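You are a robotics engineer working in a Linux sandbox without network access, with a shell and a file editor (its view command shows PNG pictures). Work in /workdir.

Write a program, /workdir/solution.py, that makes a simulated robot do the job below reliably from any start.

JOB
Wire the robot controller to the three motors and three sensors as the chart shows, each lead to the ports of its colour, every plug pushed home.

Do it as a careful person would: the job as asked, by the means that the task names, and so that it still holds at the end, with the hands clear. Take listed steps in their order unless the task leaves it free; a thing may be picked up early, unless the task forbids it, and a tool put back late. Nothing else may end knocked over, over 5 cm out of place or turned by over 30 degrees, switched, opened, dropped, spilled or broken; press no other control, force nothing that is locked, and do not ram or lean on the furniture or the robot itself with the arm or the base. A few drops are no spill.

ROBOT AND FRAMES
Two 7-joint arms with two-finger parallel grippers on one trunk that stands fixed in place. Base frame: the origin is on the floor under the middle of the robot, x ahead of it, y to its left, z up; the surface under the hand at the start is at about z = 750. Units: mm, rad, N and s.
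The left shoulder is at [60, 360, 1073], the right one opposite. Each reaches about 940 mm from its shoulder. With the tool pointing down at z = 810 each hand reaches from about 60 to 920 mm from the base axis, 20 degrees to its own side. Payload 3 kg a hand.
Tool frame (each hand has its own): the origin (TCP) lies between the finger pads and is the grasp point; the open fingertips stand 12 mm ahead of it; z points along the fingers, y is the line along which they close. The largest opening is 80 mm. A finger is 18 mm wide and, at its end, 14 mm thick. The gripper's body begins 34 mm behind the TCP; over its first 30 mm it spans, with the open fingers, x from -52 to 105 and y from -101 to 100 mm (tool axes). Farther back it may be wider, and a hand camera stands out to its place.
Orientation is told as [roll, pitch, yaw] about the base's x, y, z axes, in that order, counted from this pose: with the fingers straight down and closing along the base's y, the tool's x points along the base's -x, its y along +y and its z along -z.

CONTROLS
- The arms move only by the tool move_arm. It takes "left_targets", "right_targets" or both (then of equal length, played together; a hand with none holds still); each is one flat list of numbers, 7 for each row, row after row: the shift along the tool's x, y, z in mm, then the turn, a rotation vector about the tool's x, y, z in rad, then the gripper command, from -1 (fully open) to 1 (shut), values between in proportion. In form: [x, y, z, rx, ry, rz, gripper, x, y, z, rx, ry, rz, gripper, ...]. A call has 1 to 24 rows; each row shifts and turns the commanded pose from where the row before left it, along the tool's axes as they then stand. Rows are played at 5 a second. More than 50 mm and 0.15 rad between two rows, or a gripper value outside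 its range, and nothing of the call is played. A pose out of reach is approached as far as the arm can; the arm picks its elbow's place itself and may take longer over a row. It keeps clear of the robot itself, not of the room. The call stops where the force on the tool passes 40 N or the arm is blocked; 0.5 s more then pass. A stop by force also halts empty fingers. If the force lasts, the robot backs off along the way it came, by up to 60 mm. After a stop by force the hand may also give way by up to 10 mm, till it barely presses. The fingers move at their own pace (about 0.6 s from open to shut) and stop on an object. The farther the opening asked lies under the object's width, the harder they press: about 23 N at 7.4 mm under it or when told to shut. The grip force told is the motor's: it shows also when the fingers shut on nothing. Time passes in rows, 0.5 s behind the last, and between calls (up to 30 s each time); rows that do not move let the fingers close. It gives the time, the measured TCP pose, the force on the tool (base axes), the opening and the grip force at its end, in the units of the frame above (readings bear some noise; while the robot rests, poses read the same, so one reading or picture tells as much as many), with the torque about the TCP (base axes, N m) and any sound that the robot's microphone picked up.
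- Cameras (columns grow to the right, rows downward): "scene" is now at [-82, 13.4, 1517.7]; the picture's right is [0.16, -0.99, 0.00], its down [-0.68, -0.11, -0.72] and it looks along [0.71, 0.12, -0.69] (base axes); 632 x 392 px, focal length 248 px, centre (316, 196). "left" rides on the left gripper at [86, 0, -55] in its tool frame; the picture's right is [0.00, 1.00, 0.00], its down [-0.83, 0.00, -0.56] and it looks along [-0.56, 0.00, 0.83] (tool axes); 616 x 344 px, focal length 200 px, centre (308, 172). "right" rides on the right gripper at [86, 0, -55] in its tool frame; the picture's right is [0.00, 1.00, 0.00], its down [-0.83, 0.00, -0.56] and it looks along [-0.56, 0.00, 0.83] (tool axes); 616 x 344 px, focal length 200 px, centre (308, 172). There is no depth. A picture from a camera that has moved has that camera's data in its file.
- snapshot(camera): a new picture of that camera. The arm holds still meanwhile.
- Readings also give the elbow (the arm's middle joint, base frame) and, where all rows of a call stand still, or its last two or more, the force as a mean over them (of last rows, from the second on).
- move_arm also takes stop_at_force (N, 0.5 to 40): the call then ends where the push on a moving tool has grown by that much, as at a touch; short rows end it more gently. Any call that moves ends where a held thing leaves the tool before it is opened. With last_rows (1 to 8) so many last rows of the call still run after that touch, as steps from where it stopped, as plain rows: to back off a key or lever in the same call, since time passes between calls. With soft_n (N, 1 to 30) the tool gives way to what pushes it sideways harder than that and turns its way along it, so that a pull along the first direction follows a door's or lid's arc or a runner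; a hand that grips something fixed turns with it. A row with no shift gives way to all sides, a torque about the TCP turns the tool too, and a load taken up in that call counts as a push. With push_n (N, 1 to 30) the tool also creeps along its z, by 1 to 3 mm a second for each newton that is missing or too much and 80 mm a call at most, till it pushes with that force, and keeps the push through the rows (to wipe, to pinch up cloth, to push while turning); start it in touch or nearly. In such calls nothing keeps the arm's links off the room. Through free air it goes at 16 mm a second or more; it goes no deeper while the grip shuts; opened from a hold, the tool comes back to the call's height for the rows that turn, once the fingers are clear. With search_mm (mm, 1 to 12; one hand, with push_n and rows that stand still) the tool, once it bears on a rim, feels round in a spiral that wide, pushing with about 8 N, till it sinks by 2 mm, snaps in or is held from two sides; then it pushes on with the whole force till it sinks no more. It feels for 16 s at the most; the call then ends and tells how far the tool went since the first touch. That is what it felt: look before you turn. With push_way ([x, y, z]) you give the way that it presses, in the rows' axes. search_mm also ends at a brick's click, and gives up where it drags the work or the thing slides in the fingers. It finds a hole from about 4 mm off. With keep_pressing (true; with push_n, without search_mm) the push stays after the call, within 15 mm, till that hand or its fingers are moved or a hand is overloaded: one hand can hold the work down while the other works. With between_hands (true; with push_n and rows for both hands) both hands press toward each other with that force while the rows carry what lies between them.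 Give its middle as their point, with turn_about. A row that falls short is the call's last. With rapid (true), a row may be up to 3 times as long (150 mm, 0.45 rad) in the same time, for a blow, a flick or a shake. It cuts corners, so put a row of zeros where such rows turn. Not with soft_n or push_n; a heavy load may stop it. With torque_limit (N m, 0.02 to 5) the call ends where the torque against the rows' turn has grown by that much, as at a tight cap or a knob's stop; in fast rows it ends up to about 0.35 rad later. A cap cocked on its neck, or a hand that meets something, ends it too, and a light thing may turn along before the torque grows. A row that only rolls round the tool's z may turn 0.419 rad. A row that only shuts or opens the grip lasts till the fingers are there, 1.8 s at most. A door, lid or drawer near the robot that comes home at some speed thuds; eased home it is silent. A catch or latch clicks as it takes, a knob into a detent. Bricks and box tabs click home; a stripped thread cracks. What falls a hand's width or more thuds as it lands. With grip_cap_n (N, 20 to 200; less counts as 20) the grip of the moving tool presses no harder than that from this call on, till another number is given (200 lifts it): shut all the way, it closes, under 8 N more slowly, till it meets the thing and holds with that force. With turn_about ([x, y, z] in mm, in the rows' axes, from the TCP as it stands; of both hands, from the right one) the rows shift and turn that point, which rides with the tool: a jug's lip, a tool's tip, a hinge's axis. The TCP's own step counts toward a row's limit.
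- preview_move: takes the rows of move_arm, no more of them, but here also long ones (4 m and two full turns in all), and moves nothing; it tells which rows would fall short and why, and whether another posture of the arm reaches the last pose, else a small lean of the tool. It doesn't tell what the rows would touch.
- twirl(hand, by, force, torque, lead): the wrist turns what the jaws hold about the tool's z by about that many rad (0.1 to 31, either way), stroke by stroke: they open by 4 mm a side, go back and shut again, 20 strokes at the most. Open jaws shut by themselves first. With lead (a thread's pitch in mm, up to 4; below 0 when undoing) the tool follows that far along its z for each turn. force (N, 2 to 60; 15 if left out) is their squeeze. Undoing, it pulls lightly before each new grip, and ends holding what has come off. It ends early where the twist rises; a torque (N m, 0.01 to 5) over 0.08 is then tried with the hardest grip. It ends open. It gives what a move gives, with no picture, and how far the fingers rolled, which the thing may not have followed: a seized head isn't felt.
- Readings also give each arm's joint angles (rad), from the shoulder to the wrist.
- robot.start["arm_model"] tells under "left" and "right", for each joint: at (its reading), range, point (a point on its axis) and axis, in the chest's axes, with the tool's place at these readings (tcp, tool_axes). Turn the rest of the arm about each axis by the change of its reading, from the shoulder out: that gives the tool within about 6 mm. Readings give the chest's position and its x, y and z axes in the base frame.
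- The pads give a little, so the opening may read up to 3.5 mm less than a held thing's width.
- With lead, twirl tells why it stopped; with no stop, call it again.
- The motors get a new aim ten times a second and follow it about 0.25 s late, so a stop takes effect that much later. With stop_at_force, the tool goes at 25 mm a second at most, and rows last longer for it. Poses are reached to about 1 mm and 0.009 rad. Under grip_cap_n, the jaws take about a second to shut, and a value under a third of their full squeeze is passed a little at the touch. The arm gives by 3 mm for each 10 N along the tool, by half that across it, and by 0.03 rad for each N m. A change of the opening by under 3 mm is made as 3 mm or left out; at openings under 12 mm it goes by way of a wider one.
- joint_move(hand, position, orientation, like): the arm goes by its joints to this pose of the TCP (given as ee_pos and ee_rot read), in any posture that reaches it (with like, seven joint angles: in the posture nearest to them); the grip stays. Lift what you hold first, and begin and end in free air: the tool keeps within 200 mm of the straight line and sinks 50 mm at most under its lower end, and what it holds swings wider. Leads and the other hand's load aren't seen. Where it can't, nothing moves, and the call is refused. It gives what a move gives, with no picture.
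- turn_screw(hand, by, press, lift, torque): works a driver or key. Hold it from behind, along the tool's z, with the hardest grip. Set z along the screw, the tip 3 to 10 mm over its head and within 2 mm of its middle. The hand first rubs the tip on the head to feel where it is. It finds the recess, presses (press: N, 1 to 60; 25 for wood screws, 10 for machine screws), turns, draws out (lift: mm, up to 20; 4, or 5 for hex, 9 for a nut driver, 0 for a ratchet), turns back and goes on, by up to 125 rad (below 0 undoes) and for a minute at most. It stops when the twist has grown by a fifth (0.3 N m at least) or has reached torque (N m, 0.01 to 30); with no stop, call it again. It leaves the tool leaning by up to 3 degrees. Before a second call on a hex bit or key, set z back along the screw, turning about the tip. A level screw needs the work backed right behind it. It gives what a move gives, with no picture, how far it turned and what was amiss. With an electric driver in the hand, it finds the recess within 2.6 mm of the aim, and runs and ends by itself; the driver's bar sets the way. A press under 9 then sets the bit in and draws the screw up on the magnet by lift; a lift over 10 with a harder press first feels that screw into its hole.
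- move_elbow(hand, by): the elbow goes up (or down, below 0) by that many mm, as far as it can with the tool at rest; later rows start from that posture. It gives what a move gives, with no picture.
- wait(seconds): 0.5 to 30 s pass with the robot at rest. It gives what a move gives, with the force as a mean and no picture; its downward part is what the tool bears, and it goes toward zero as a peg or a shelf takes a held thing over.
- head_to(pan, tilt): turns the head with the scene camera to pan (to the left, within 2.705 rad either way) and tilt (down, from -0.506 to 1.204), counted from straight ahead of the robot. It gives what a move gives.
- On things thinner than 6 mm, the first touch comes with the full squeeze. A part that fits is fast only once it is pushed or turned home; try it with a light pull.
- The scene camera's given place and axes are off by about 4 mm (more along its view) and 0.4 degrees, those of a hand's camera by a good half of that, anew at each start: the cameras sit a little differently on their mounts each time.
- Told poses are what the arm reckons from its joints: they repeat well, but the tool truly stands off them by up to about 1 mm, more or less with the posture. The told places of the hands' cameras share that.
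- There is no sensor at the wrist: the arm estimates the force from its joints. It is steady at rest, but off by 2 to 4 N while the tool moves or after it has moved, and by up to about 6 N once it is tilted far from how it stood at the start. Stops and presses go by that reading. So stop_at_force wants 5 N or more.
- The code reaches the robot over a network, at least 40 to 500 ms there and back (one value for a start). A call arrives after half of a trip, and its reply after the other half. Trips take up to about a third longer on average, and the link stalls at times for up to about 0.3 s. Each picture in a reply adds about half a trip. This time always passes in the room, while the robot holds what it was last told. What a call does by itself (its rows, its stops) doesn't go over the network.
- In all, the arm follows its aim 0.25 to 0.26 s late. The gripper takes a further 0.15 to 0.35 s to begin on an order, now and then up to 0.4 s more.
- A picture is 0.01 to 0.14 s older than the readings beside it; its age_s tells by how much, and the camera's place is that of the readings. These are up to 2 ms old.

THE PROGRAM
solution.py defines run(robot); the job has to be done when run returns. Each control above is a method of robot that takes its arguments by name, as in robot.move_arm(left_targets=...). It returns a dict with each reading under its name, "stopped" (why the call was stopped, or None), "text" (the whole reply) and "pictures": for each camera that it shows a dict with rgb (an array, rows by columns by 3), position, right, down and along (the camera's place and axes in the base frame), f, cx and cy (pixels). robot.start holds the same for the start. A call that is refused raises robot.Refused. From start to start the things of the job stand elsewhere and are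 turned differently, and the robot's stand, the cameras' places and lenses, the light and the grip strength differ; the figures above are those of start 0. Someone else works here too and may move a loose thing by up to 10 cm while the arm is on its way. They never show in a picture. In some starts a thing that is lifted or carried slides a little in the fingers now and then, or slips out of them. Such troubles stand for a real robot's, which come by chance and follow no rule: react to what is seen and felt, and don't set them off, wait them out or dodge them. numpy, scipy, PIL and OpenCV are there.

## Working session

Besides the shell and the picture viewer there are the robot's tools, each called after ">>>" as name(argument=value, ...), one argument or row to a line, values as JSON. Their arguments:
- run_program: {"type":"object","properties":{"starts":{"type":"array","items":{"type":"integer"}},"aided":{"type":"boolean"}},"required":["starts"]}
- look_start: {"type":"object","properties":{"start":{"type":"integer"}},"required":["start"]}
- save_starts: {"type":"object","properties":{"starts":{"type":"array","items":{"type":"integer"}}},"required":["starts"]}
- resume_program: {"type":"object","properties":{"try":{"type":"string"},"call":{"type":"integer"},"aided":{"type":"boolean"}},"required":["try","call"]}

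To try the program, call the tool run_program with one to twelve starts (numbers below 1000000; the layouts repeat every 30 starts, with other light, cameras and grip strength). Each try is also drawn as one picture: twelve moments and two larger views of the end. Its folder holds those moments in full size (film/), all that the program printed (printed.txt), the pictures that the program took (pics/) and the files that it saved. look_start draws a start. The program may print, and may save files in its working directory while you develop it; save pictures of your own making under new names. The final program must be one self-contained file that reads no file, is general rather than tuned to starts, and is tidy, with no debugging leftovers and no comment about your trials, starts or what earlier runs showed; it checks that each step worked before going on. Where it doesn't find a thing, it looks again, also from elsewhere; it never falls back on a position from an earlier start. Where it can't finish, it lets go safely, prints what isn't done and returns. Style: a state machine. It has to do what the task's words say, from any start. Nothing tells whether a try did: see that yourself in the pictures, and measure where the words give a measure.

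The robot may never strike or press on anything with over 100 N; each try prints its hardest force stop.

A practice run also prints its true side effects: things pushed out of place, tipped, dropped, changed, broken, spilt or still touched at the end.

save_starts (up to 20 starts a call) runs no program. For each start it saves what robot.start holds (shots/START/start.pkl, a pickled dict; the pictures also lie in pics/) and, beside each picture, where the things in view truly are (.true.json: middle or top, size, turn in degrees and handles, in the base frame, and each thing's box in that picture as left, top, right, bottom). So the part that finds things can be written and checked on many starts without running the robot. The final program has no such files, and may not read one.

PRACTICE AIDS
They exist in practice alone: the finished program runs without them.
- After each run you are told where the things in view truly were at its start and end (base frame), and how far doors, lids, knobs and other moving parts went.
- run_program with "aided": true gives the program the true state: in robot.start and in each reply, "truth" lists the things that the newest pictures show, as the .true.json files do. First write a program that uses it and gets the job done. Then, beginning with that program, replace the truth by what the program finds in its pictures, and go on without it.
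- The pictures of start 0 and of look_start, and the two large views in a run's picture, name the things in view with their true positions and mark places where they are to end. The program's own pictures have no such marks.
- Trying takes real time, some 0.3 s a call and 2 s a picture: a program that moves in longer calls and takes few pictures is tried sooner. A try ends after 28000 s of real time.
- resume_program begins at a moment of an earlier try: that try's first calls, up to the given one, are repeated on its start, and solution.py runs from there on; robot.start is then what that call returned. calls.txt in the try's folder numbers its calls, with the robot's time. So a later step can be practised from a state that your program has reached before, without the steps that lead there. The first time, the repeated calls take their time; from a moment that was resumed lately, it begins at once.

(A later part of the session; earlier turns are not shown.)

>>> run_program(
  starts=[121,123,124,127,129,131,132,135,136,138,145,146],
  aided=true,
)

```text
start 121: the program ran to its end; ended at 1922 s after 926 calls; force stops 0; side effects: none; picture: runs/029_start121/film.png
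truly, at the start (base frame, mm): red motor lead middle [588.0, 371.0, 753.0]; red motor plug middle [713.0, 352.0, 757.0], turned -109.0 degrees; red motor plug middle [699.0, 310.0, 757.0], turned -109.0 degrees; yellow motor lead middle [572.0, 292.0, 753.0]; yellow motor plug middle [692.0, 251.0, 757.0], turned -119.0 degrees; yellow motor plug middle [670.0, 212.0, 757.0], turned -119.0 degrees; blue motor lead middle [613.0, 193.0, 753.0]; blue motor plug middle [740.0, 171.0, 757.0], turned -117.0 degrees; blue motor plug middle [720.0, 131.0, 757.0], turned -117.0 degrees; red sensor lead middle [598.0, 46.0, 753.0]; red sensor plug middle [722.0, 77.0, 757.0], turned -85.0 degrees; red sensor plug middle [725.0, 34.0, 757.0], turned -85.0 degrees; yellow sensor lead middle [595.0, -94.0, 753.0]; yellow sensor plug middle [709.0, -36.0, 757.0], turned -73.0 degrees; yellow sensor plug middle [722.0, -78.0, 757.0], turned -73.0 degrees; blue sensor lead middle [613.0, -247.0, 753.0]
truly, at the end (base frame, mm): red motor lead middle [675.0, 268.0, 777.0]; red motor plug middle [780.0, 141.0, 795.0], turned -90.0 degrees; yellow motor lead middle [668.0, 213.0, 774.0]; yellow motor plug middle [780.0, 107.0, 795.0], turned -90.0 degrees; blue motor lead middle [664.0, 153.0, 773.0]; blue motor plug middle [780.0, 245.0, 795.0], turned -90.0 degrees; blue motor plug middle [780.0, 73.0, 795.0], turned -90.0 degrees; red sensor lead middle [674.0, -85.0, 773.0]; red sensor plug middle [780.0, 38.0, 795.0], turned -89.0 degrees; red sensor plug middle [780.0, -209.0, 795.0], turned -91.0 degrees; yellow sensor lead middle [661.0, -64.0, 773.0]; yellow sensor plug middle [780.0, 5.0, 795.0], turned -90.0 degrees; yellow sensor plug middle [780.0, -134.0, 795.0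], turned -90.0 degrees; blue sensor lead middle [675.0, -156.0, 776.0]; blue sensor plug middle [780.0, -29.0, 795.0], turned -90.0 degrees; blue sensor plug middle [780.0, -284.0, 795.0], turned -90.0 degrees
0:C:bsD> 1:C:bsC> 2:C:ysD> 3:C:ysC> 4:rsD+ 5:rsC+ 6:C:rmD> 7:C:rmC> 8:C:ymD> 9:C:ymC~> 10:bmD+ 11:bmC+ 12:ymC+ (unwind) 13:ymD+ 14:ysC+ 15:ysD+ 16:rmC+ 17:rmD+ 18:bsC+ 19:bsD+ [rmC2.1 ymC1.2] 20:PRESS:rmC rel [ymC0.4] 21:PRESS:ymC rel [] fin

start 123: the program ran to its end; ended at 1562 s after 842 calls; force stops 0; side effects: none; picture: runs/029_start123/film.png
truly, at the start (base frame, mm): red motor lead middle [462.0, 208.0, 753.0]; red motor plug middle [587.0, 234.0, 757.0], turned -88.0 degrees; red motor plug middle [588.0, 190.0, 757.0], turned -88.0 degrees; yellow motor lead middle [567.0, 178.0, 754.0]; yellow motor plug middle [690.0, 164.0, 757.0], turned -102.0 degrees; yellow motor plug middle [680.0, 121.0, 757.0], turned -102.0 degrees; blue motor lead middle [571.0, 63.0, 753.0]; blue motor plug middle [698.0, 76.0, 757.0], turned -94.0 degrees; blue motor plug middle [694.0, 32.0, 757.0], turned -94.0 degrees; red sensor lead middle [562.0, -231.0, 755.0]; red sensor plug middle [658.0, -146.0, 757.0], turned -59.0 degrees; red sensor plug middle [681.0, -185.0, 758.0], turned -58.0 degrees; yellow sensor lead middle [535.0, -262.0, 754.0]; yellow sensor plug middle [661.0, -286.0, 757.0], turned -111.0 degrees; yellow sensor plug middle [637.0, -341.0, 757.0], turned -122.0 degrees; blue sensor lead middle [568.0, -398.0, 753.0]
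truly, at the end (base frame, mm): red motor lead middle [625.0, 117.0, 775.0]; red motor plug middle [730.0, 245.0, 795.0], turned -89.0 degrees; red motor plug middle [730.0, -9.0, 795.0], turned -90.0 degrees; yellow motor lead middle [618.0, 68.0, 773.0]; yellow motor plug middle [730.0, 170.0, 795.0], turned -89.0 degrees; yellow motor plug middle [730.0, -43.0, 795.0], turned -90.0 degrees; blue motor lead middle [614.0, 8.0, 772.0]; blue motor plug middle [730.0, 95.0, 795.0], turned -90.0 degrees; blue motor plug middle [730.0, -77.0, 795.0], turned -90.0 degrees; red sensor lead middle [643.0, -216.0, 774.0]; red sensor plug middle [730.0, -111.0, 795.0], turned -90.0 degrees; red sensor plug middle [730.0, -359.0, 795.0], turned -91.0 degrees; yellow sensor lead middle [630.0, -225.0, 778.0]; yellow sensor plug middle [730.0, -145.0, 795.0], turned -90.0 degrees; yellow sensor plug middle [730.0, -284.0, 795.0], turned -91.0 degrees; blue sensor lead middle [623.0, -306.0, 784.0]
0:C:bsD> 1:C:bsC> 2:C:ysD> 3:C:ysC> 4:rsD+ 5:rsC+ 6:bmC+ 7:bmD+ 8:ymC~+ 9:C:rmC> 10:ymD+ 11:rmC~+ (unwind) 12:rmD+ 13:ysC~ gra/ 14:ysC~+ 15:ysD~> 16:ysD+ 17:bsC+ 18:bsD+ [rmD2.3 ymD1.0] 19:PRESS:rmD rel [ymD0.4] 20:PRESS:ymD rel [] fin

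start 124: the program ran to its end; ended at 1866 s after 850 calls; force stops 1, the hardest at 40 N; side effects: none; picture: runs/029_start124/film.png
truly, at the start (base frame, mm): red motor lead middle [612.0, 271.0, 753.0]; red motor plug middle [733.0, 310.0, 757.0], turned -82.0 degrees; red motor plug middle [739.0, 267.0, 757.0], turned -82.0 degrees; yellow motor lead middle [552.0, 170.0, 753.0]; yellow motor plug middle [676.0, 195.0, 757.0], turned -89.0 degrees; yellow motor plug middle [677.0, 151.0, 757.0], turned -89.0 degrees; blue motor lead middle [557.0, 3.0, 753.0]; blue motor plug middle [676.0, 43.0, 757.0], turned -82.0 degrees; blue motor plug middle [684.0, 0.0, 757.0], turned -83.0 degrees; red sensor lead middle [539.0, -52.0, 755.0]; red sensor plug middle [665.0, -77.0, 757.0], turned -109.0 degrees; red sensor plug middle [653.0, -93.0, 757.0], turned -95.0 degrees; yellow sensor lead middle [479.0, -105.0, 753.0]; yellow sensor plug middle [607.0, -110.0, 757.0], turned -102.0 degrees; yellow sensor plug middle [597.0, -153.0, 757.0], turned -102.0 degrees; blue sensor lead middle [538.0, -354.0, 753.0]
truly, at the end (base frame, mm): red motor lead middle [675.0, 218.0, 777.0]; red motor plug middle [780.0, 346.0, 795.0], turned -90.0 degrees; red motor plug middle [780.0, 91.0, 795.0], turned -90.0 degrees; yellow motor lead middle [668.0, 164.0, 775.0]; yellow motor plug middle [780.0, 270.0, 795.0], turned -90.0 degrees; yellow motor plug middle [780.0, 57.0, 795.0], turned -90.0 degrees; blue motor lead middle [664.0, 110.0, 773.0]; blue motor plug middle [780.0, 196.0, 795.0], turned -90.0 degrees; blue motor plug middle [780.0, 23.0, 795.0], turned -90.0 degrees; red sensor lead middle [674.0, -135.0, 773.0];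 red sensor plug middle [780.0, -11.0, 795.0], turned -90.0 degrees; yellow sensor lead middle [660.0, -113.0, 772.0]; yellow sensor plug middle [780.0, -45.0, 795.0], turned -90.0 degrees; blue sensor lead middle [675.0, -206.0, 775.0]; blue sensor plug middle [780.0, -79.0, 795.0], turned -90.0 degrees; blue sensor plug middle [780.0, -334.0, 795.0], turned -90.0 degrees
0:C:rmD> 1:C:rmC> 2:C:ymD> 3:C:ymC> 4:bmD+ 5:bmC+ 6:C:bsD> 7:C:bsC> 8:C:ysD> 9:C:ysC> 10:rsD~+ 11:rsC+ 12:ymC+ 13:ymD+ 14:ysC+ 15:ysD+ 16:rmC+ 17:rmD+ 18:bsC+ 19:bsD+ [] fin

start 127: the program ran to its end; ended at 1697 s after 861 calls; force stops 0; side effects: none; picture: runs/029_start127/film.png
truly, at the start (base frame, mm): red motor lead middle [562.0, 309.0, 753.0]; red motor plug middle [685.0, 340.0, 757.0], turned -86.0 degrees; red motor plug middle [688.0, 296.0, 757.0], turned -86.0 degrees; yellow motor lead middle [573.0, 230.0, 753.0]; yellow motor plug middle [700.0, 228.0, 757.0], turned -101.0 degrees; yellow motor plug middle [691.0, 185.0, 757.0], turned -101.0 degrees; blue motor lead middle [626.0, 163.0, 753.0]; blue motor plug middle [751.0, 127.0, 757.0], turned -129.0 degrees; blue motor plug middle [723.0, 93.0, 757.0], turned -129.0 degrees; red sensor lead middle [568.0, -73.0, 753.0]; red sensor plug middle [691.0, -42.0, 757.0], turned -86.0 degrees; red sensor plug middle [695.0, -85.0, 757.0], turned -86.0 degrees; yellow sensor lead middle [554.0, -192.0, 753.0]; yellow sensor plug middle [682.0, -186.0, 757.0], turned -97.0 degrees; yellow sensor plug middle [676.0, -229.0, 757.0], turned -97.0 degrees; blue sensor lead middle [478.0, -233.0, 753.0]
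truly, at the end (base frame, mm): red motor lead middle [675.0, 218.0, 777.0]; red motor plug middle [780.0, 346.0, 795.0], turned -90.0 degrees; red motor plug middle [780.0, 91.0, 795.0], turned -90.0 degrees; yellow motor lead middle [668.0, 163.0, 774.0]; yellow motor plug middle [780.0, 271.0, 795.0], turned -89.0 degrees; yellow motor plug middle [780.0, 57.0, 795.0], turned -91.0 degrees; blue motor lead middle [665.0, 98.0, 773.0]; blue motor plug middle [780.0, 196.0, 795.0], turned -90.0 degrees; blue motor plug middle [780.0, 22.0, 795.0], turned -90.0 degrees; red sensor lead middle [674.0, -135.0, 773.0]; red sensor plug middle [780.0, -12.0, 795.0], turned -89.0 degrees; red sensor plug middle [780.0, -259.0, 795.0], turned -90.0 degrees; yellow sensor lead middle [660.0, -113.0, 773.0]; yellow sensor plug middle [780.0, -45.0, 795.0], turned -90.0 degrees; yellow sensor plug middle [780.0, -184.0, 795.0], turned -90.0 degrees; blue sensor lead middle [675.0, -205.0, 775.0]
0:C:bsD> 1:C:bsC~> 2:C:ysD> 3:C:ysC> 4:rsD+ 5:rsC+ 6:C:rmD> 7:C:rmC> 8:C:ymD> 9:C:ymC~> 10:bmC+ 11:bmD+ 12:ymC+ 13:ymD+ 14:ysC+ 15:ysD+ 16:rmC+ 17:rmD+ 18:bsC+ 19:bsD+ [] fin

start 129: the program ran to its end; ended at 1565 s after 799 calls; force stops 1, the hardest at 40 N; side effects: none; picture: runs/029_start129/film.png
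truly, at the start (base frame, mm): red motor lead middle [537.0, 284.0, 753.0]; red motor plug middle [662.0, 260.0, 757.0], turned -111.0 degrees; red motor plug middle [646.0, 219.0, 757.0], turned -111.0 degrees; yellow motor lead middle [450.0, 27.0, 753.0]; yellow motor plug middle [570.0, 69.0, 757.0], turned -81.0 degrees; yellow motor plug middle [577.0, 26.0, 757.0], turned -81.0 degrees; blue motor lead middle [571.0, -7.0, 753.0]; blue motor plug middle [682.0, 59.0, 757.0], turned -75.0 degrees; blue motor plug middle [693.0, 16.0, 757.0], turned -75.0 degrees; red sensor lead middle [552.0, -88.0, 753.0]; red sensor plug middle [674.0, -49.0, 757.0], turned -82.0 degrees; red sensor plug middle [680.0, -92.0, 757.0], turned -82.0 degrees; yellow sensor lead middle [489.0, -265.0, 753.0]; yellow sensor plug middle [610.0, -223.0, 757.0], turned -81.0 degrees; yellow sensor plug middle [617.0, -266.0, 757.0], turned -81.0 degrees; blue sensor lead middle [444.0, -382.0, 753.0]
truly, at the end (base frame, mm): red motor lead middle [625.0, 118.0, 777.0]; red motor plug middle [730.0, 246.0, 795.0], turned -90.0 degrees; red motor plug middle [730.0, -9.0, 795.0], turned -90.0 degrees; yellow motor lead middle [618.0, 63.0, 774.0]; yellow motor plug middle [730.0, 170.0, 795.0], turned -90.0 degrees; yellow motor plug middle [730.0, -43.0, 795.0], turned -90.0 degrees; blue motor lead middle [614.0, 3.0, 773.0]; blue motor plug middle [730.0, 95.0, 795.0], turned -90.0 degrees; blue motor plug middle [730.0, -77.0, 795.0], turned -90.0 degrees; red sensor lead middle [624.0, -235.0, 773.0]; red sensor plug middle [730.0, -111.0, 795.0], turned -90.0 degrees; red sensor plug middle [730.0, -359.0, 795.0], turned -90.0 degrees; yellow sensor lead middle [610.0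, -213.0, 773.0]; yellow sensor plug middle [730.0, -145.0, 795.0], turned -90.0 degrees; blue sensor lead middle [625.0, -305.0, 775.0]; blue sensor plug middle [730.0, -179.0, 795.0], turned -90.0 degrees
0:C:bsD> 1:C:bsC> 2:C:ysD> 3:C:ysC> 4:rsD+ 5:rsC+ 6:C:ymD> 7:C:ymC~> 8:bmC+ 9:bmD+ 10:ymC+ 11:ymD+ 12:ysC+ (unwind) 13:ysD+ 14:rmC+ 15:rmD+ 16:bsC+ 17:bsD+ [] fin

start 131: the program ran to its end; ended at 1596 s after 847 calls; force stops 0; side effects: none; picture: runs/029_start131/film.png
truly, at the start (base frame, mm): red motor lead middle [472.0, 367.0, 753.0]; red motor plug middle [595.0, 337.0, 757.0], turned -114.0 degrees; red motor plug middle [578.0, 297.0, 757.0], turned -114.0 degrees; yellow motor lead middle [567.0, 161.0, 753.0]; yellow motor plug middle [659.0, 248.0, 757.0], turned -57.0 degrees; yellow motor plug middle [683.0, 212.0, 757.0], turned -57.0 degrees; blue motor lead middle [543.0, 57.0, 753.0]; blue motor plug middle [657.0, 113.0, 757.0], turned -74.0 degrees; blue motor plug middle [669.0, 71.0, 757.0], turned -74.0 degrees; red sensor lead middle [580.0, -27.0, 753.0]; red sensor plug middle [707.0, -14.0, 757.0], turned -94.0 degrees; red sensor plug middle [704.0, -58.0, 757.0], turned -94.0 degrees; yellow sensor lead middle [532.0, -167.0, 753.0]; yellow sensor plug middle [647.0, -112.0, 757.0], turned -74.0 degrees; yellow sensor plug middle [659.0, -154.0, 757.0], turned -74.0 degrees; blue sensor lead middle [569.0, -322.0, 753.0]
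truly, at the end (base frame, mm): red motor lead middle [675.0, 268.0, 776.0]; red motor plug middle [780.0, 396.0, 795.0], turned -90.0 degrees; red motor plug middle [780.0, 141.0, 795.0], turned -90.0 degrees; yellow motor lead middle [669.0, 213.0, 774.0]; yellow motor plug middle [780.0, 320.0, 795.0], turned -90.0 degrees; yellow motor plug middle [780.0, 107.0, 795.0], turned -90.0 degrees; blue motor lead middle [664.0, 160.0, 772.0]; blue motor plug middle [780.0, 246.0, 795.0], turned -90.0 degrees; blue motor plug middle [780.0, 73.0, 795.0], turned -90.0 degrees; red sensor lead middle [674.0, -85.0, 773.0]; red sensor plug middle [780.0, 39.0, 795.0], turned -90.0 degrees; yellow sensor lead middle [661.0, -63.0, 773.0]; yellow sensor plug middle [780.0, 5.0, 795.0], turned -90.0 degrees; yellow sensor plug middle [780.0, -134.0, 795.0], turned -90.0 degrees; blue sensor lead middle [675.0, -156.0, 775.0]; blue sensor plug middle [780.0, -29.0, 795.0], turned -90.0 degrees
0:C:rmD> 1:C:rmC> 2:C:ymD> 3:C:ymC> 4:bmD+ 5:bmC+ 6:C:bsD> 7:C:bsC> 8:C:ysD> 9:C:ysC> 10:rsD+ 11:rsC+ 12:ymC+ 13:ymD+ 14:ysC+ 15:ysD+ 16:rmC+ 17:rmD+ 18:bsC+ 19:bsD+ [] fin

start 132: the program ran to its end; ended at 1689 s after 805 calls; force stops 0; side effects: none; picture: runs/029_start132/film.png
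truly, at the start (base frame, mm): red motor lead middle [579.0, 378.0, 753.0]; red motor plug middle [696.0, 330.0, 757.0], turned -123.0 degrees; red motor plug middle [673.0, 293.0, 757.0], turned -123.0 degrees; yellow motor lead middle [513.0, 55.0, 757.0]; yellow motor plug middle [597.0, 150.0, 758.0], turned 145.0 degrees; yellow motor plug middle [615.0, 116.0, 758.0], turned 110.0 degrees; blue motor lead middle [572.0, 64.0, 753.0]; blue motor plug middle [697.0, 43.0, 757.0], turned -109.0 degrees; blue motor plug middle [682.0, 2.0, 757.0], turned -109.0 degrees; red sensor lead middle [529.0, -157.0, 753.0]; red sensor plug middle [643.0, -100.0, 757.0], turned -73.0 degrees; red sensor plug middle [655.0, -142.0, 757.0], turned -73.0 degrees; yellow sensor lead middle [503.0, -280.0, 753.0]; yellow sensor plug middle [610.0, -211.0, 757.0], turned -67.0 degrees; yellow sensor plug middle [627.0, -252.0, 757.0], turned -67.0 degrees; blue sensor lead middle [535.0, -358.0, 753.0]
truly, at the end (base frame, mm): red motor lead middle [625.0, 167.0, 776.0]; red motor plug middle [730.0, 296.0, 795.0], turned -90.0 degrees; red motor plug middle [730.0, 41.0, 795.0], turned -90.0 degrees; yellow motor lead middle [636.0, 113.0, 780.0]; yellow motor plug middle [730.0, 220.0, 795.0], turned 90.0 degrees; yellow motor plug middle [730.0, 7.0, 795.0], turned 89.0 degrees; blue motor lead middle [613.0, 62.0, 772.0]; blue motor plug middle [730.0, 146.0, 795.0], turned -90.0 degrees; blue motor plug middle [730.0, -27.0, 795.0], turned -91.0 degrees; red sensor lead middle [624.0, -185.0, 774.0]; red sensor plug middle [730.0, -61.0, 795.0], turned -90.0 degrees; red sensor plug middle [730.0, -309.0, 795.0], turned -90.0 degrees; yellow sensor lead middle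 [610.0, -163.0, 773.0]; yellow sensor plug middle [730.0, -95.0, 795.0], turned -90.0 degrees; yellow sensor plug middle [730.0, -234.0, 795.0], turned -90.0 degrees; blue sensor lead middle [625.0, -256.0, 776.0]
0:C:ymD~> 1:C:ymC> 2:bmD+ 3:bmC+ 4:C:bsD> 5:C:bsC> 6:C:ysD> 7:C:ysC> 8:rsD+ 9:rsC+ 10:ymC+ 11:ymD+ 12:ysC+ 13:ysD+ 14:rmC+ 15:rmD+ 16:bsC+ 17:bsD+ [ymC1.3] 18:PRESS:ymC rel [] fin

start 135: the program ran to its end; ended at 1575 s after 863 calls; force stops 0; side effects: none; picture: runs/029_start135/film.png
truly, at the start (base frame, mm): red motor lead middle [492.0, 286.0, 753.0]; red motor plug middle [604.0, 344.0, 757.0], turned -73.0 degrees; red motor plug middle [618.0, 302.0, 757.0], turned -73.0 degrees; yellow motor lead middle [507.0, 212.0, 753.0]; yellow motor plug middle [633.0, 227.0, 757.0], turned -94.0 degrees; yellow motor plug middle [630.0, 183.0, 757.0], turned -94.0 degrees; blue motor lead middle [509.0, 96.0, 753.0]; blue motor plug middle [631.0, 131.0, 757.0], turned -84.0 degrees; blue motor plug middle [635.0, 88.0, 757.0], turned -84.0 degrees; red sensor lead middle [531.0, 3.0, 753.0]; red sensor plug middle [655.0, 33.0, 757.0], turned -86.0 degrees; red sensor plug middle [658.0, -11.0, 757.0], turned -86.0 degrees; yellow sensor lead middle [528.0, -87.0, 753.0]; yellow sensor plug middle [655.0, -83.0, 757.0], turned -98.0 degrees; yellow sensor plug middle [649.0, -127.0, 757.0], turned -98.0 degrees; blue sensor lead middle [512.0, -267.0, 753.0]
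truly, at the end (base frame, mm): red motor lead middle [575.0, 268.0, 776.0]; red motor plug middle [680.0, 396.0, 795.0], turned -90.0 degrees; red motor plug middle [680.0, 141.0, 795.0], turned -90.0 degrees; yellow motor lead middle [568.0, 214.0, 774.0]; yellow motor plug middle [680.0, 320.0, 795.0], turned -90.0 degrees; yellow motor plug middle [680.0, 107.0, 795.0], turned -90.0 degrees; blue motor lead middle [564.0, 160.0, 772.0]; blue motor plug middle [680.0, 245.0, 795.0], turned -90.0 degrees; blue motor plug middle [680.0, 73.0, 795.0], turned -90.0 degrees; red sensor lead middle [574.0, -85.0, 773.0]; red sensor plug middle [680.0, 38.0, 795.0], turned -89.0 degrees; red sensor plug middle [680.0, -209.0, 795.0], turned -90.0 degrees; yellow sensor lead middle [561.0, -63.0, 773.0]; yellow sensor plug middle [680.0, 5.0, 795.0], turned -90.0 degrees; yellow sensor plug middle [680.0, -134.0, 795.0], turned -90.0 degrees; blue sensor lead middle [575.0, -156.0, 776.0]
0:C:bsD> 1:C:bsC> 2:C:ysD> 3:C:ysC> 4:rsD+ 5:rsC+ 6:C:rmD> 7:C:rmC> 8:C:ymD> 9:C:ymC> 10:bmD+ 11:bmC+ 12:ymC+ 13:ymD+ 14:ysC+ 15:ysD+ 16:rmC+ 17:rmD+ (unwind) 18:bsC+ 19:bsD+ [] fin

start 136: the program ran to its end; ended at 1782 s after 948 calls; force stops 0; side effects: none; picture: runs/029_start136/film.png
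truly, at the start (base frame, mm): red motor lead middle [465.0, 215.0, 753.0]; red motor plug middle [590.0, 232.0, 757.0], turned -92.0 degrees; red motor plug middle [589.0, 188.0, 757.0], turned -92.0 degrees; yellow motor lead middle [620.0, 265.0, 753.0]; yellow motor plug middle [747.0, 274.0, 757.0], turned -96.0 degrees; yellow motor plug middle [742.0, 230.0, 757.0], turned -96.0 degrees; blue motor lead middle [538.0, 100.0, 753.0]; blue motor plug middle [661.0, 69.0, 757.0], turned -114.0 degrees; blue motor plug middle [643.0, 29.0, 757.0], turned -114.0 degrees; red sensor lead middle [611.0, -104.0, 753.0]; red sensor plug middle [732.0, -62.0, 757.0], turned -81.0 degrees; red sensor plug middle [739.0, -106.0, 757.0], turned -81.0 degrees; yellow sensor lead middle [566.0, -219.0, 753.0]; yellow sensor plug middle [661.0, -134.0, 757.0], turned -58.0 degrees; yellow sensor plug middle [685.0, -171.0, 757.0], turned -58.0 degrees; blue sensor lead middle [484.0, -320.0, 753.0]
truly, at the end (base frame, mm): red motor lead middle [675.0, 220.0, 775.0]; red motor plug middle [780.0, 346.0, 795.0], turned -90.0 degrees; red motor plug middle [780.0, 92.0, 795.0], turned -92.0 degrees; yellow motor lead middle [668.0, 164.0, 776.0]; yellow motor plug middle [780.0, 271.0, 795.0], turned -90.0 degrees; yellow motor plug middle [780.0, 57.0, 795.0], turned -90.0 degrees; blue motor lead middle [664.0, 110.0, 772.0]; blue motor plug middle [780.0, 196.0, 795.0], turned -90.0 degrees; blue motor plug middle [780.0, 23.0, 795.0], turned -90.0 degrees; red sensor lead middle [674.0, -135.0, 773.0]; red sensor plug middle [780.0, -11.0, 795.0], turned -90.0 degrees; red sensor plug middle [780.0, -259.0, 795.0], turned -90.0 degrees; yellow sensor lead middle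 [660.0, -113.0, 772.0]; yellow sensor plug middle [780.0, -45.0, 795.0], turned -90.0 degrees; yellow sensor plug middle [780.0, -184.0, 795.0], turned -90.0 degrees; blue sensor lead middle [675.0, -205.0, 775.0]
0:C:ymD> 1:C:ymC> 2:C:rmD> 3:C:rmC> 4:bmD+ 5:bmC+ 6:C:bsD> 7:C:bsC~> 8:C:ysD> 9:C:ysC> 10:rsD+ 11:rsC+ 12:C:ymD> 13:C:ymC> (unwind) (unwind) 14:rmC+ 15:rmD+ 16:ysC+ 17:ysD+ 18:ymC+ 19:ymD+ 20:bsC+ 21:bsD+ [] fin

start 138: the program ran to its end; ended at 1694 s after 933 calls; force stops 0; side effects: none; picture: runs/029_start138/film.png
truly, at the start (base frame, mm): red motor lead middle [472.0, 351.0, 753.0]; red motor plug middle [602.0, 350.0, 757.0], turned -94.0 degrees; red motor plug middle [590.0, 328.0, 757.0], turned -89.0 degrees; yellow motor lead middle [552.0, 268.0, 753.0]; yellow motor plug middle [677.0, 270.0, 757.0], turned -95.0 degrees; yellow motor plug middle [673.0, 227.0, 757.0], turned -100.0 degrees; blue motor lead middle [526.0, 97.0, 753.0]; blue motor plug middle [640.0, 153.0, 757.0], turned -74.0 degrees; blue motor plug middle [652.0, 110.0, 757.0], turned -74.0 degrees; red sensor lead middle [628.0, 131.0, 759.0]; red sensor plug middle [747.0, 93.0, 757.0], turned -117.0 degrees; red sensor plug middle [727.0, 53.0, 757.0], turned -117.0 degrees; yellow sensor lead middle [529.0, -45.0, 753.0]; yellow sensor plug middle [653.0, -17.0, 757.0], turned -87.0 degrees; yellow sensor plug middle [655.0, -61.0, 757.0], turned -87.0 degrees; blue sensor lead middle [501.0, -213.0, 753.0]
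truly, at the end (base frame, mm): red motor lead middle [675.0, 268.0, 776.0]; red motor plug middle [780.0, 141.0, 795.0], turned -90.0 degrees; yellow motor lead middle [668.0, 214.0, 774.0]; yellow motor plug middle [780.0, 107.0, 795.0], turned -90.0 degrees; blue motor lead middle [664.0, 161.0, 773.0]; blue motor plug middle [780.0, 246.0, 795.0], turned -90.0 degrees; blue motor plug middle [780.0, 73.0, 795.0], turned -90.0 degrees; red sensor lead middle [672.0, -85.0, 776.0]; red sensor plug middle [780.0, 39.0, 795.0], turned -90.0 degrees; red sensor plug middle [780.0, -209.0, 795.0], turned -90.0 degrees; yellow sensor lead middle [660.0, -63.0, 773.0]; yellow sensor plug middle [780.0, 5.0, 795.0], turned -90.0 degrees; yellow sensor plug middle [780.0, -134.0, 795.0], turned -90.0 degrees; blue sensor lead middle [675.0, -155.0, 776.0]; blue sensor plug middle [780.0, -29.0, 795.0], turned -90.0 degrees; blue sensor plug middle [780.0, -284.0, 795.0], turned -90.0 degrees
0:C:bsD> 1:C:bsC> 2:C:ysD> 3:C:ysC 4:C:ysC> 5:rsD+ 6:rsC+ 7:C:rmD> 8:C:rmC> 9:C:ymD> 10:C:ymC> 11:bmD+ 12:bmC+ 13:ymC+ 14:ymD+ 15:ysC+ 16:ysD+ 17:rmC+ 18:rmD+ 19:bsC+ 20:bsD+ [rmC-2.5] 21:PRESS:rmC rel [] fin

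start 145: the program ran to its end; ended at 1768 s after 980 calls; force stops 0; side effects: none; picture: runs/029_start145/film.png
truly, at the start (base frame, mm): red motor lead middle [370.0, 116.0, 753.0]; red motor plug middle [476.0, 186.0, 757.0], turned -67.0 degrees; red motor plug middle [494.0, 145.0, 757.0], turned -67.0 degrees; yellow motor lead middle [508.0, 172.0, 757.0]; yellow motor plug middle [627.0, 129.0, 757.0], turned -122.0 degrees; yellow motor plug middle [603.0, 92.0, 757.0], turned -122.0 degrees; blue motor lead middle [448.0, -78.0, 753.0]; blue motor plug middle [574.0, -64.0, 757.0], turned -94.0 degrees; blue motor plug middle [571.0, -108.0, 757.0], turned -94.0 degrees; red sensor lead middle [531.0, -161.0, 753.0]; red sensor plug middle [656.0, -136.0, 757.0], turned -89.0 degrees; red sensor plug middle [657.0, -180.0, 757.0], turned -89.0 degrees; yellow sensor lead middle [430.0, -215.0, 753.0]; yellow sensor plug middle [558.0, -217.0, 757.0], turned -101.0 degrees; yellow sensor plug middle [550.0, -260.0, 757.0], turned -101.0 degrees; blue sensor lead middle [519.0, -472.0, 753.0]
truly, at the end (base frame, mm): red motor lead middle [577.0, 112.0, 776.0]; red motor plug middle [680.0, 246.0, 795.0], turned -90.0 degrees; red motor plug middle [680.0, -9.0, 795.0], turned -90.0 degrees; yellow motor lead middle [568.0, 75.0, 775.0]; yellow motor plug middle [680.0, 171.0, 795.0], turned -89.0 degrees; yellow motor plug middle [680.0, -42.0, 794.0], turned -92.0 degrees; blue motor lead middle [564.0, 8.0, 772.0]; blue motor plug middle [680.0, 96.0, 795.0], turned -90.0 degrees; blue motor plug middle [680.0, -77.0, 795.0], turned -90.0 degrees; red sensor lead middle [574.0, -235.0, 773.0]; red sensor plug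 middle [680.0, -111.0, 795.0], turned -90.0 degrees; red sensor plug middle [680.0, -359.0, 795.0], turned -90.0 degrees; yellow sensor lead middle [560.0, -213.0, 773.0]; yellow sensor plug middle [680.0, -145.0, 795.0], turned -90.0 degrees; yellow sensor plug middle [680.0, -284.0, 795.0], turned -90.0 degrees; blue sensor lead middle [575.0, -305.0, 775.0]
0:C:rmD~> 1:C:rmC> 2:bmD+ 3:bmC+ 4:C:bsD> 5:C:bsC> 6:C:ysD> 7:C:ysC> 8:rsD+ 9:rsC+ 10:ymC~+ 11:C:rmD~> 12:C:rmC^> 13:ymD+ 14:ysC+ 15:ysD+ 16:bsC+ 17:bsD+ 18:MV:rmC^ gra/ 19:MV:rmC~> 20:rmC^+ 21:rmD+ [ymD1.3 ymC1.4] 22:PRESS:ymD rel [ymC1.6] 23:PRESS:ymC rel [] fin

start 146: the program ran to its end; ended at 1632 s after 844 calls; force stops 0; side effects: none; picture: runs/029_start146/film.png
truly, at the start (base frame, mm): red motor lead middle [454.0, 219.0, 753.0]; red motor plug middle [573.0, 262.0, 757.0], turned -80.0 degrees; red motor plug middle [581.0, 218.0, 757.0], turned -80.0 degrees; yellow motor lead middle [476.0, 81.0, 753.0]; yellow motor plug middle [589.0, 138.0, 757.0], turned -74.0 degrees; yellow motor plug middle [602.0, 96.0, 757.0], turned -74.0 degrees; blue motor lead middle [493.0, -49.0, 753.0]; blue motor plug middle [604.0, 10.0, 757.0], turned -72.0 degrees; blue motor plug middle [618.0, -31.0, 757.0], turned -72.0 degrees; red sensor lead middle [493.0, -166.0, 753.0]; red sensor plug middle [619.0, -144.0, 757.0], turned -90.0 degrees; red sensor plug middle [619.0, -188.0, 757.0], turned -90.0 degrees; yellow sensor lead middle [478.0, -235.0, 754.0]; yellow sensor plug middle [601.0, -265.0, 757.0], turned -112.0 degrees; yellow sensor plug middle [587.0, -298.0, 757.0], turned -111.0 degrees; blue sensor lead middle [518.0, -339.0, 753.0]
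truly, at the end (base frame, mm): red motor lead middle [575.0, 118.0, 777.0]; red motor plug middle [680.0, 246.0, 795.0], turned -89.0 degrees; red motor plug middle [680.0, -9.0, 795.0], turned -91.0 degrees; yellow motor lead middle [568.0, 63.0, 775.0]; yellow motor plug middle [680.0, 170.0, 795.0], turned -89.0 degrees; yellow motor plug middle [680.0, -43.0, 795.0], turned -91.0 degrees; blue motor lead middle [563.0, 10.0, 773.0]; blue motor plug middle [680.0, 95.0, 795.0], turned -90.0 degrees; blue motor plug middle [680.0, -77.0, 795.0], turned -90.0 degrees; red sensor lead middle [574.0, -235.0, 774.0]; red sensor plug middle [680.0, -111.0, 795.0], turned -89.0 degrees; red sensor plug middle [680.0, -359.0, 795.0], turned -90.0 degrees; yellow sensor lead middle [561.0, -213.0, 773.0]; yellow sensor plug middle [680.0, -145.0, 795.0], turned -90.0 degrees; yellow sensor plug middle [680.0, -284.0, 795.0], turned -90.0 degrees; blue sensor lead middle [575.0, -305.0, 776.0]
0:C:bsD> 1:C:bsC> 2:C:ysD> 3:C:ysC> 4:rsD+ 5:rsC+ 6:C:ymD> 7:C:ymC> 8:bmD+ 9:bmC+ 10:ymC+ 11:ymD+ 12:ysC+ 13:ysD~ gra car ins put/ (unwind) 14:ysD+ 15:rmC+ 16:rmD+ 17:bsC+ 18:bsD+ [] fin
```

```bash
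cd /workdir && ls && cat build.sh && wc -l src/*.py && grep -B5 "passed its limit" runs/029_start12[49]/log.txt | cut -c1-260
```

```text
__pycache__
ba.py
bench_det.py
build.sh
dbg.py
dev.py
geo.py
insp.py
lg.py
lib0.py
mont.py
old
pics
pv.py
rl.py
runs
rv.py
shots
solution.py
sq.py
sq2.py
src
st1.py
st2.py
st3.py
st4.py
st5.py
st6.py
st7.py
start0
t10.py
t11.py
t12.py
t13.py
t14.py
t15.py
t16.py
t17.py
t18.py
t19.py
t20.py
t21.py
t22.py
t23.py
t24.py
t25.py
t26.py
t8.py
t9.py
tp.py
v
x_res.py
x_survey.py
#!/bin/bash
# build.sh [dev|final] [extra files]
cd /workdir
if [ "$1" = final ]; then cat src/*.py > solution.py; else shift; cat src/*.py dbg.py "$@" > solution.py; fi
python -m py_compile solution.py && wc -l solution.py
   87 src/a_base.py
  215 src/b_pic.py
  175 src/c_plug.py
  108 src/d_rig.py
  110 src/d_z_map.py
   93 src/e_arm.py
  303 src/f_plan.py
  393 src/g_job.py
 1484 total
runs/029_start124/log.txt-GRASP call 436 t 972.8 
runs/029_start124/log.txt-     r 3r  -> (601.9,-85.9,814.2|r0 p-3 y-8) F [ 0.1 -1.8  0.5] w 23.2 t 975.0 q [ 0.6  0.6 -0.1  0.1  0.6]   
runs/029_start124/log.txt-     r 6r 8 -> (602.8,-88.5,784.4|r-0 p-3 y-8) F [ 0.5 -1.4  2.9] w 23.2 t 977.0 q [ 0.6  0.6 -0.1  0.1  0.6]   
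runs/029_start124/log.txt-     r 11r 8 -> (603.5,-86.5,764.5|r-0 p-3 y-8) F [-0.2  0.3  3.2] w 23.2 t 980.1 q [ 0.6  0.7 -0.1  0.1  0.6]   
runs/029_start124/log.txt-     r 2r  -> (603.4,-86.6,764.5|r-0 p-3 y-8) F [-0.2  0.3  3.3] w 23.2 t 981.4 q [ 0.6  0.7 -0.1  0.1  0.6]   
runs/029_start124/log.txt:     r 18r 10 -> (627.8,-90.6,763.1|r0 p-3 y-4) F [-0.7 -0.5  2.7] w 23.2 t 984.3 q [ 0.5  0.7 -0.1  0.1  0.5]  stopped in row 11 (right hand): the force on the tool passed its limit at 4 
--
runs/029_start129/log.txt-GRASP call 334 t 666.1 
runs/029_start129/log.txt-     l 3r  -> (492.0,19.5,813.9|r-0 p-3 y-4) F [-0.1  0.6 -0.1] w 23.2 t 667.9 q [ 0.5  0.4  0.2 -0.3  0.8]   
runs/029_start129/log.txt-     l 6r 8 -> (491.5,19.4,785.6|r0 p-3 y-4) F [-1.  -1.  -0.5] w 23.2 t 670.5 q [ 0.5  0.5  0.2 -0.3  0.8]   
runs/029_start129/log.txt-     l 11r 8 -> (491.1,18.5,763.9|r0 p-3 y-4) F [-0.3 -0.8  0.9] w 23.2 t 673.5 q [ 0.5  0.6  0.1 -0.3  0.8]   
runs/029_start129/log.txt-     l 2r  -> (491.1,18.9,763.8|r0 p-3 y-4) F [-1.5  0.8  2.3] w 25.5 t 675.2 q [ 0.5  0.6  0.1 -0.3  0.8]   
runs/029_start129/log.txt:     l 22r 10 -> (492.7,17.9,763.7|r-0 p-3 y-3) F [-1.1 -0.3 -0.6] w 25.8 t 676.4 q [ 0.5  0.6  0.1 -0.3  0.8]  stopped in row 3 (left hand): the force on the tool passed its limit at 40  
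```

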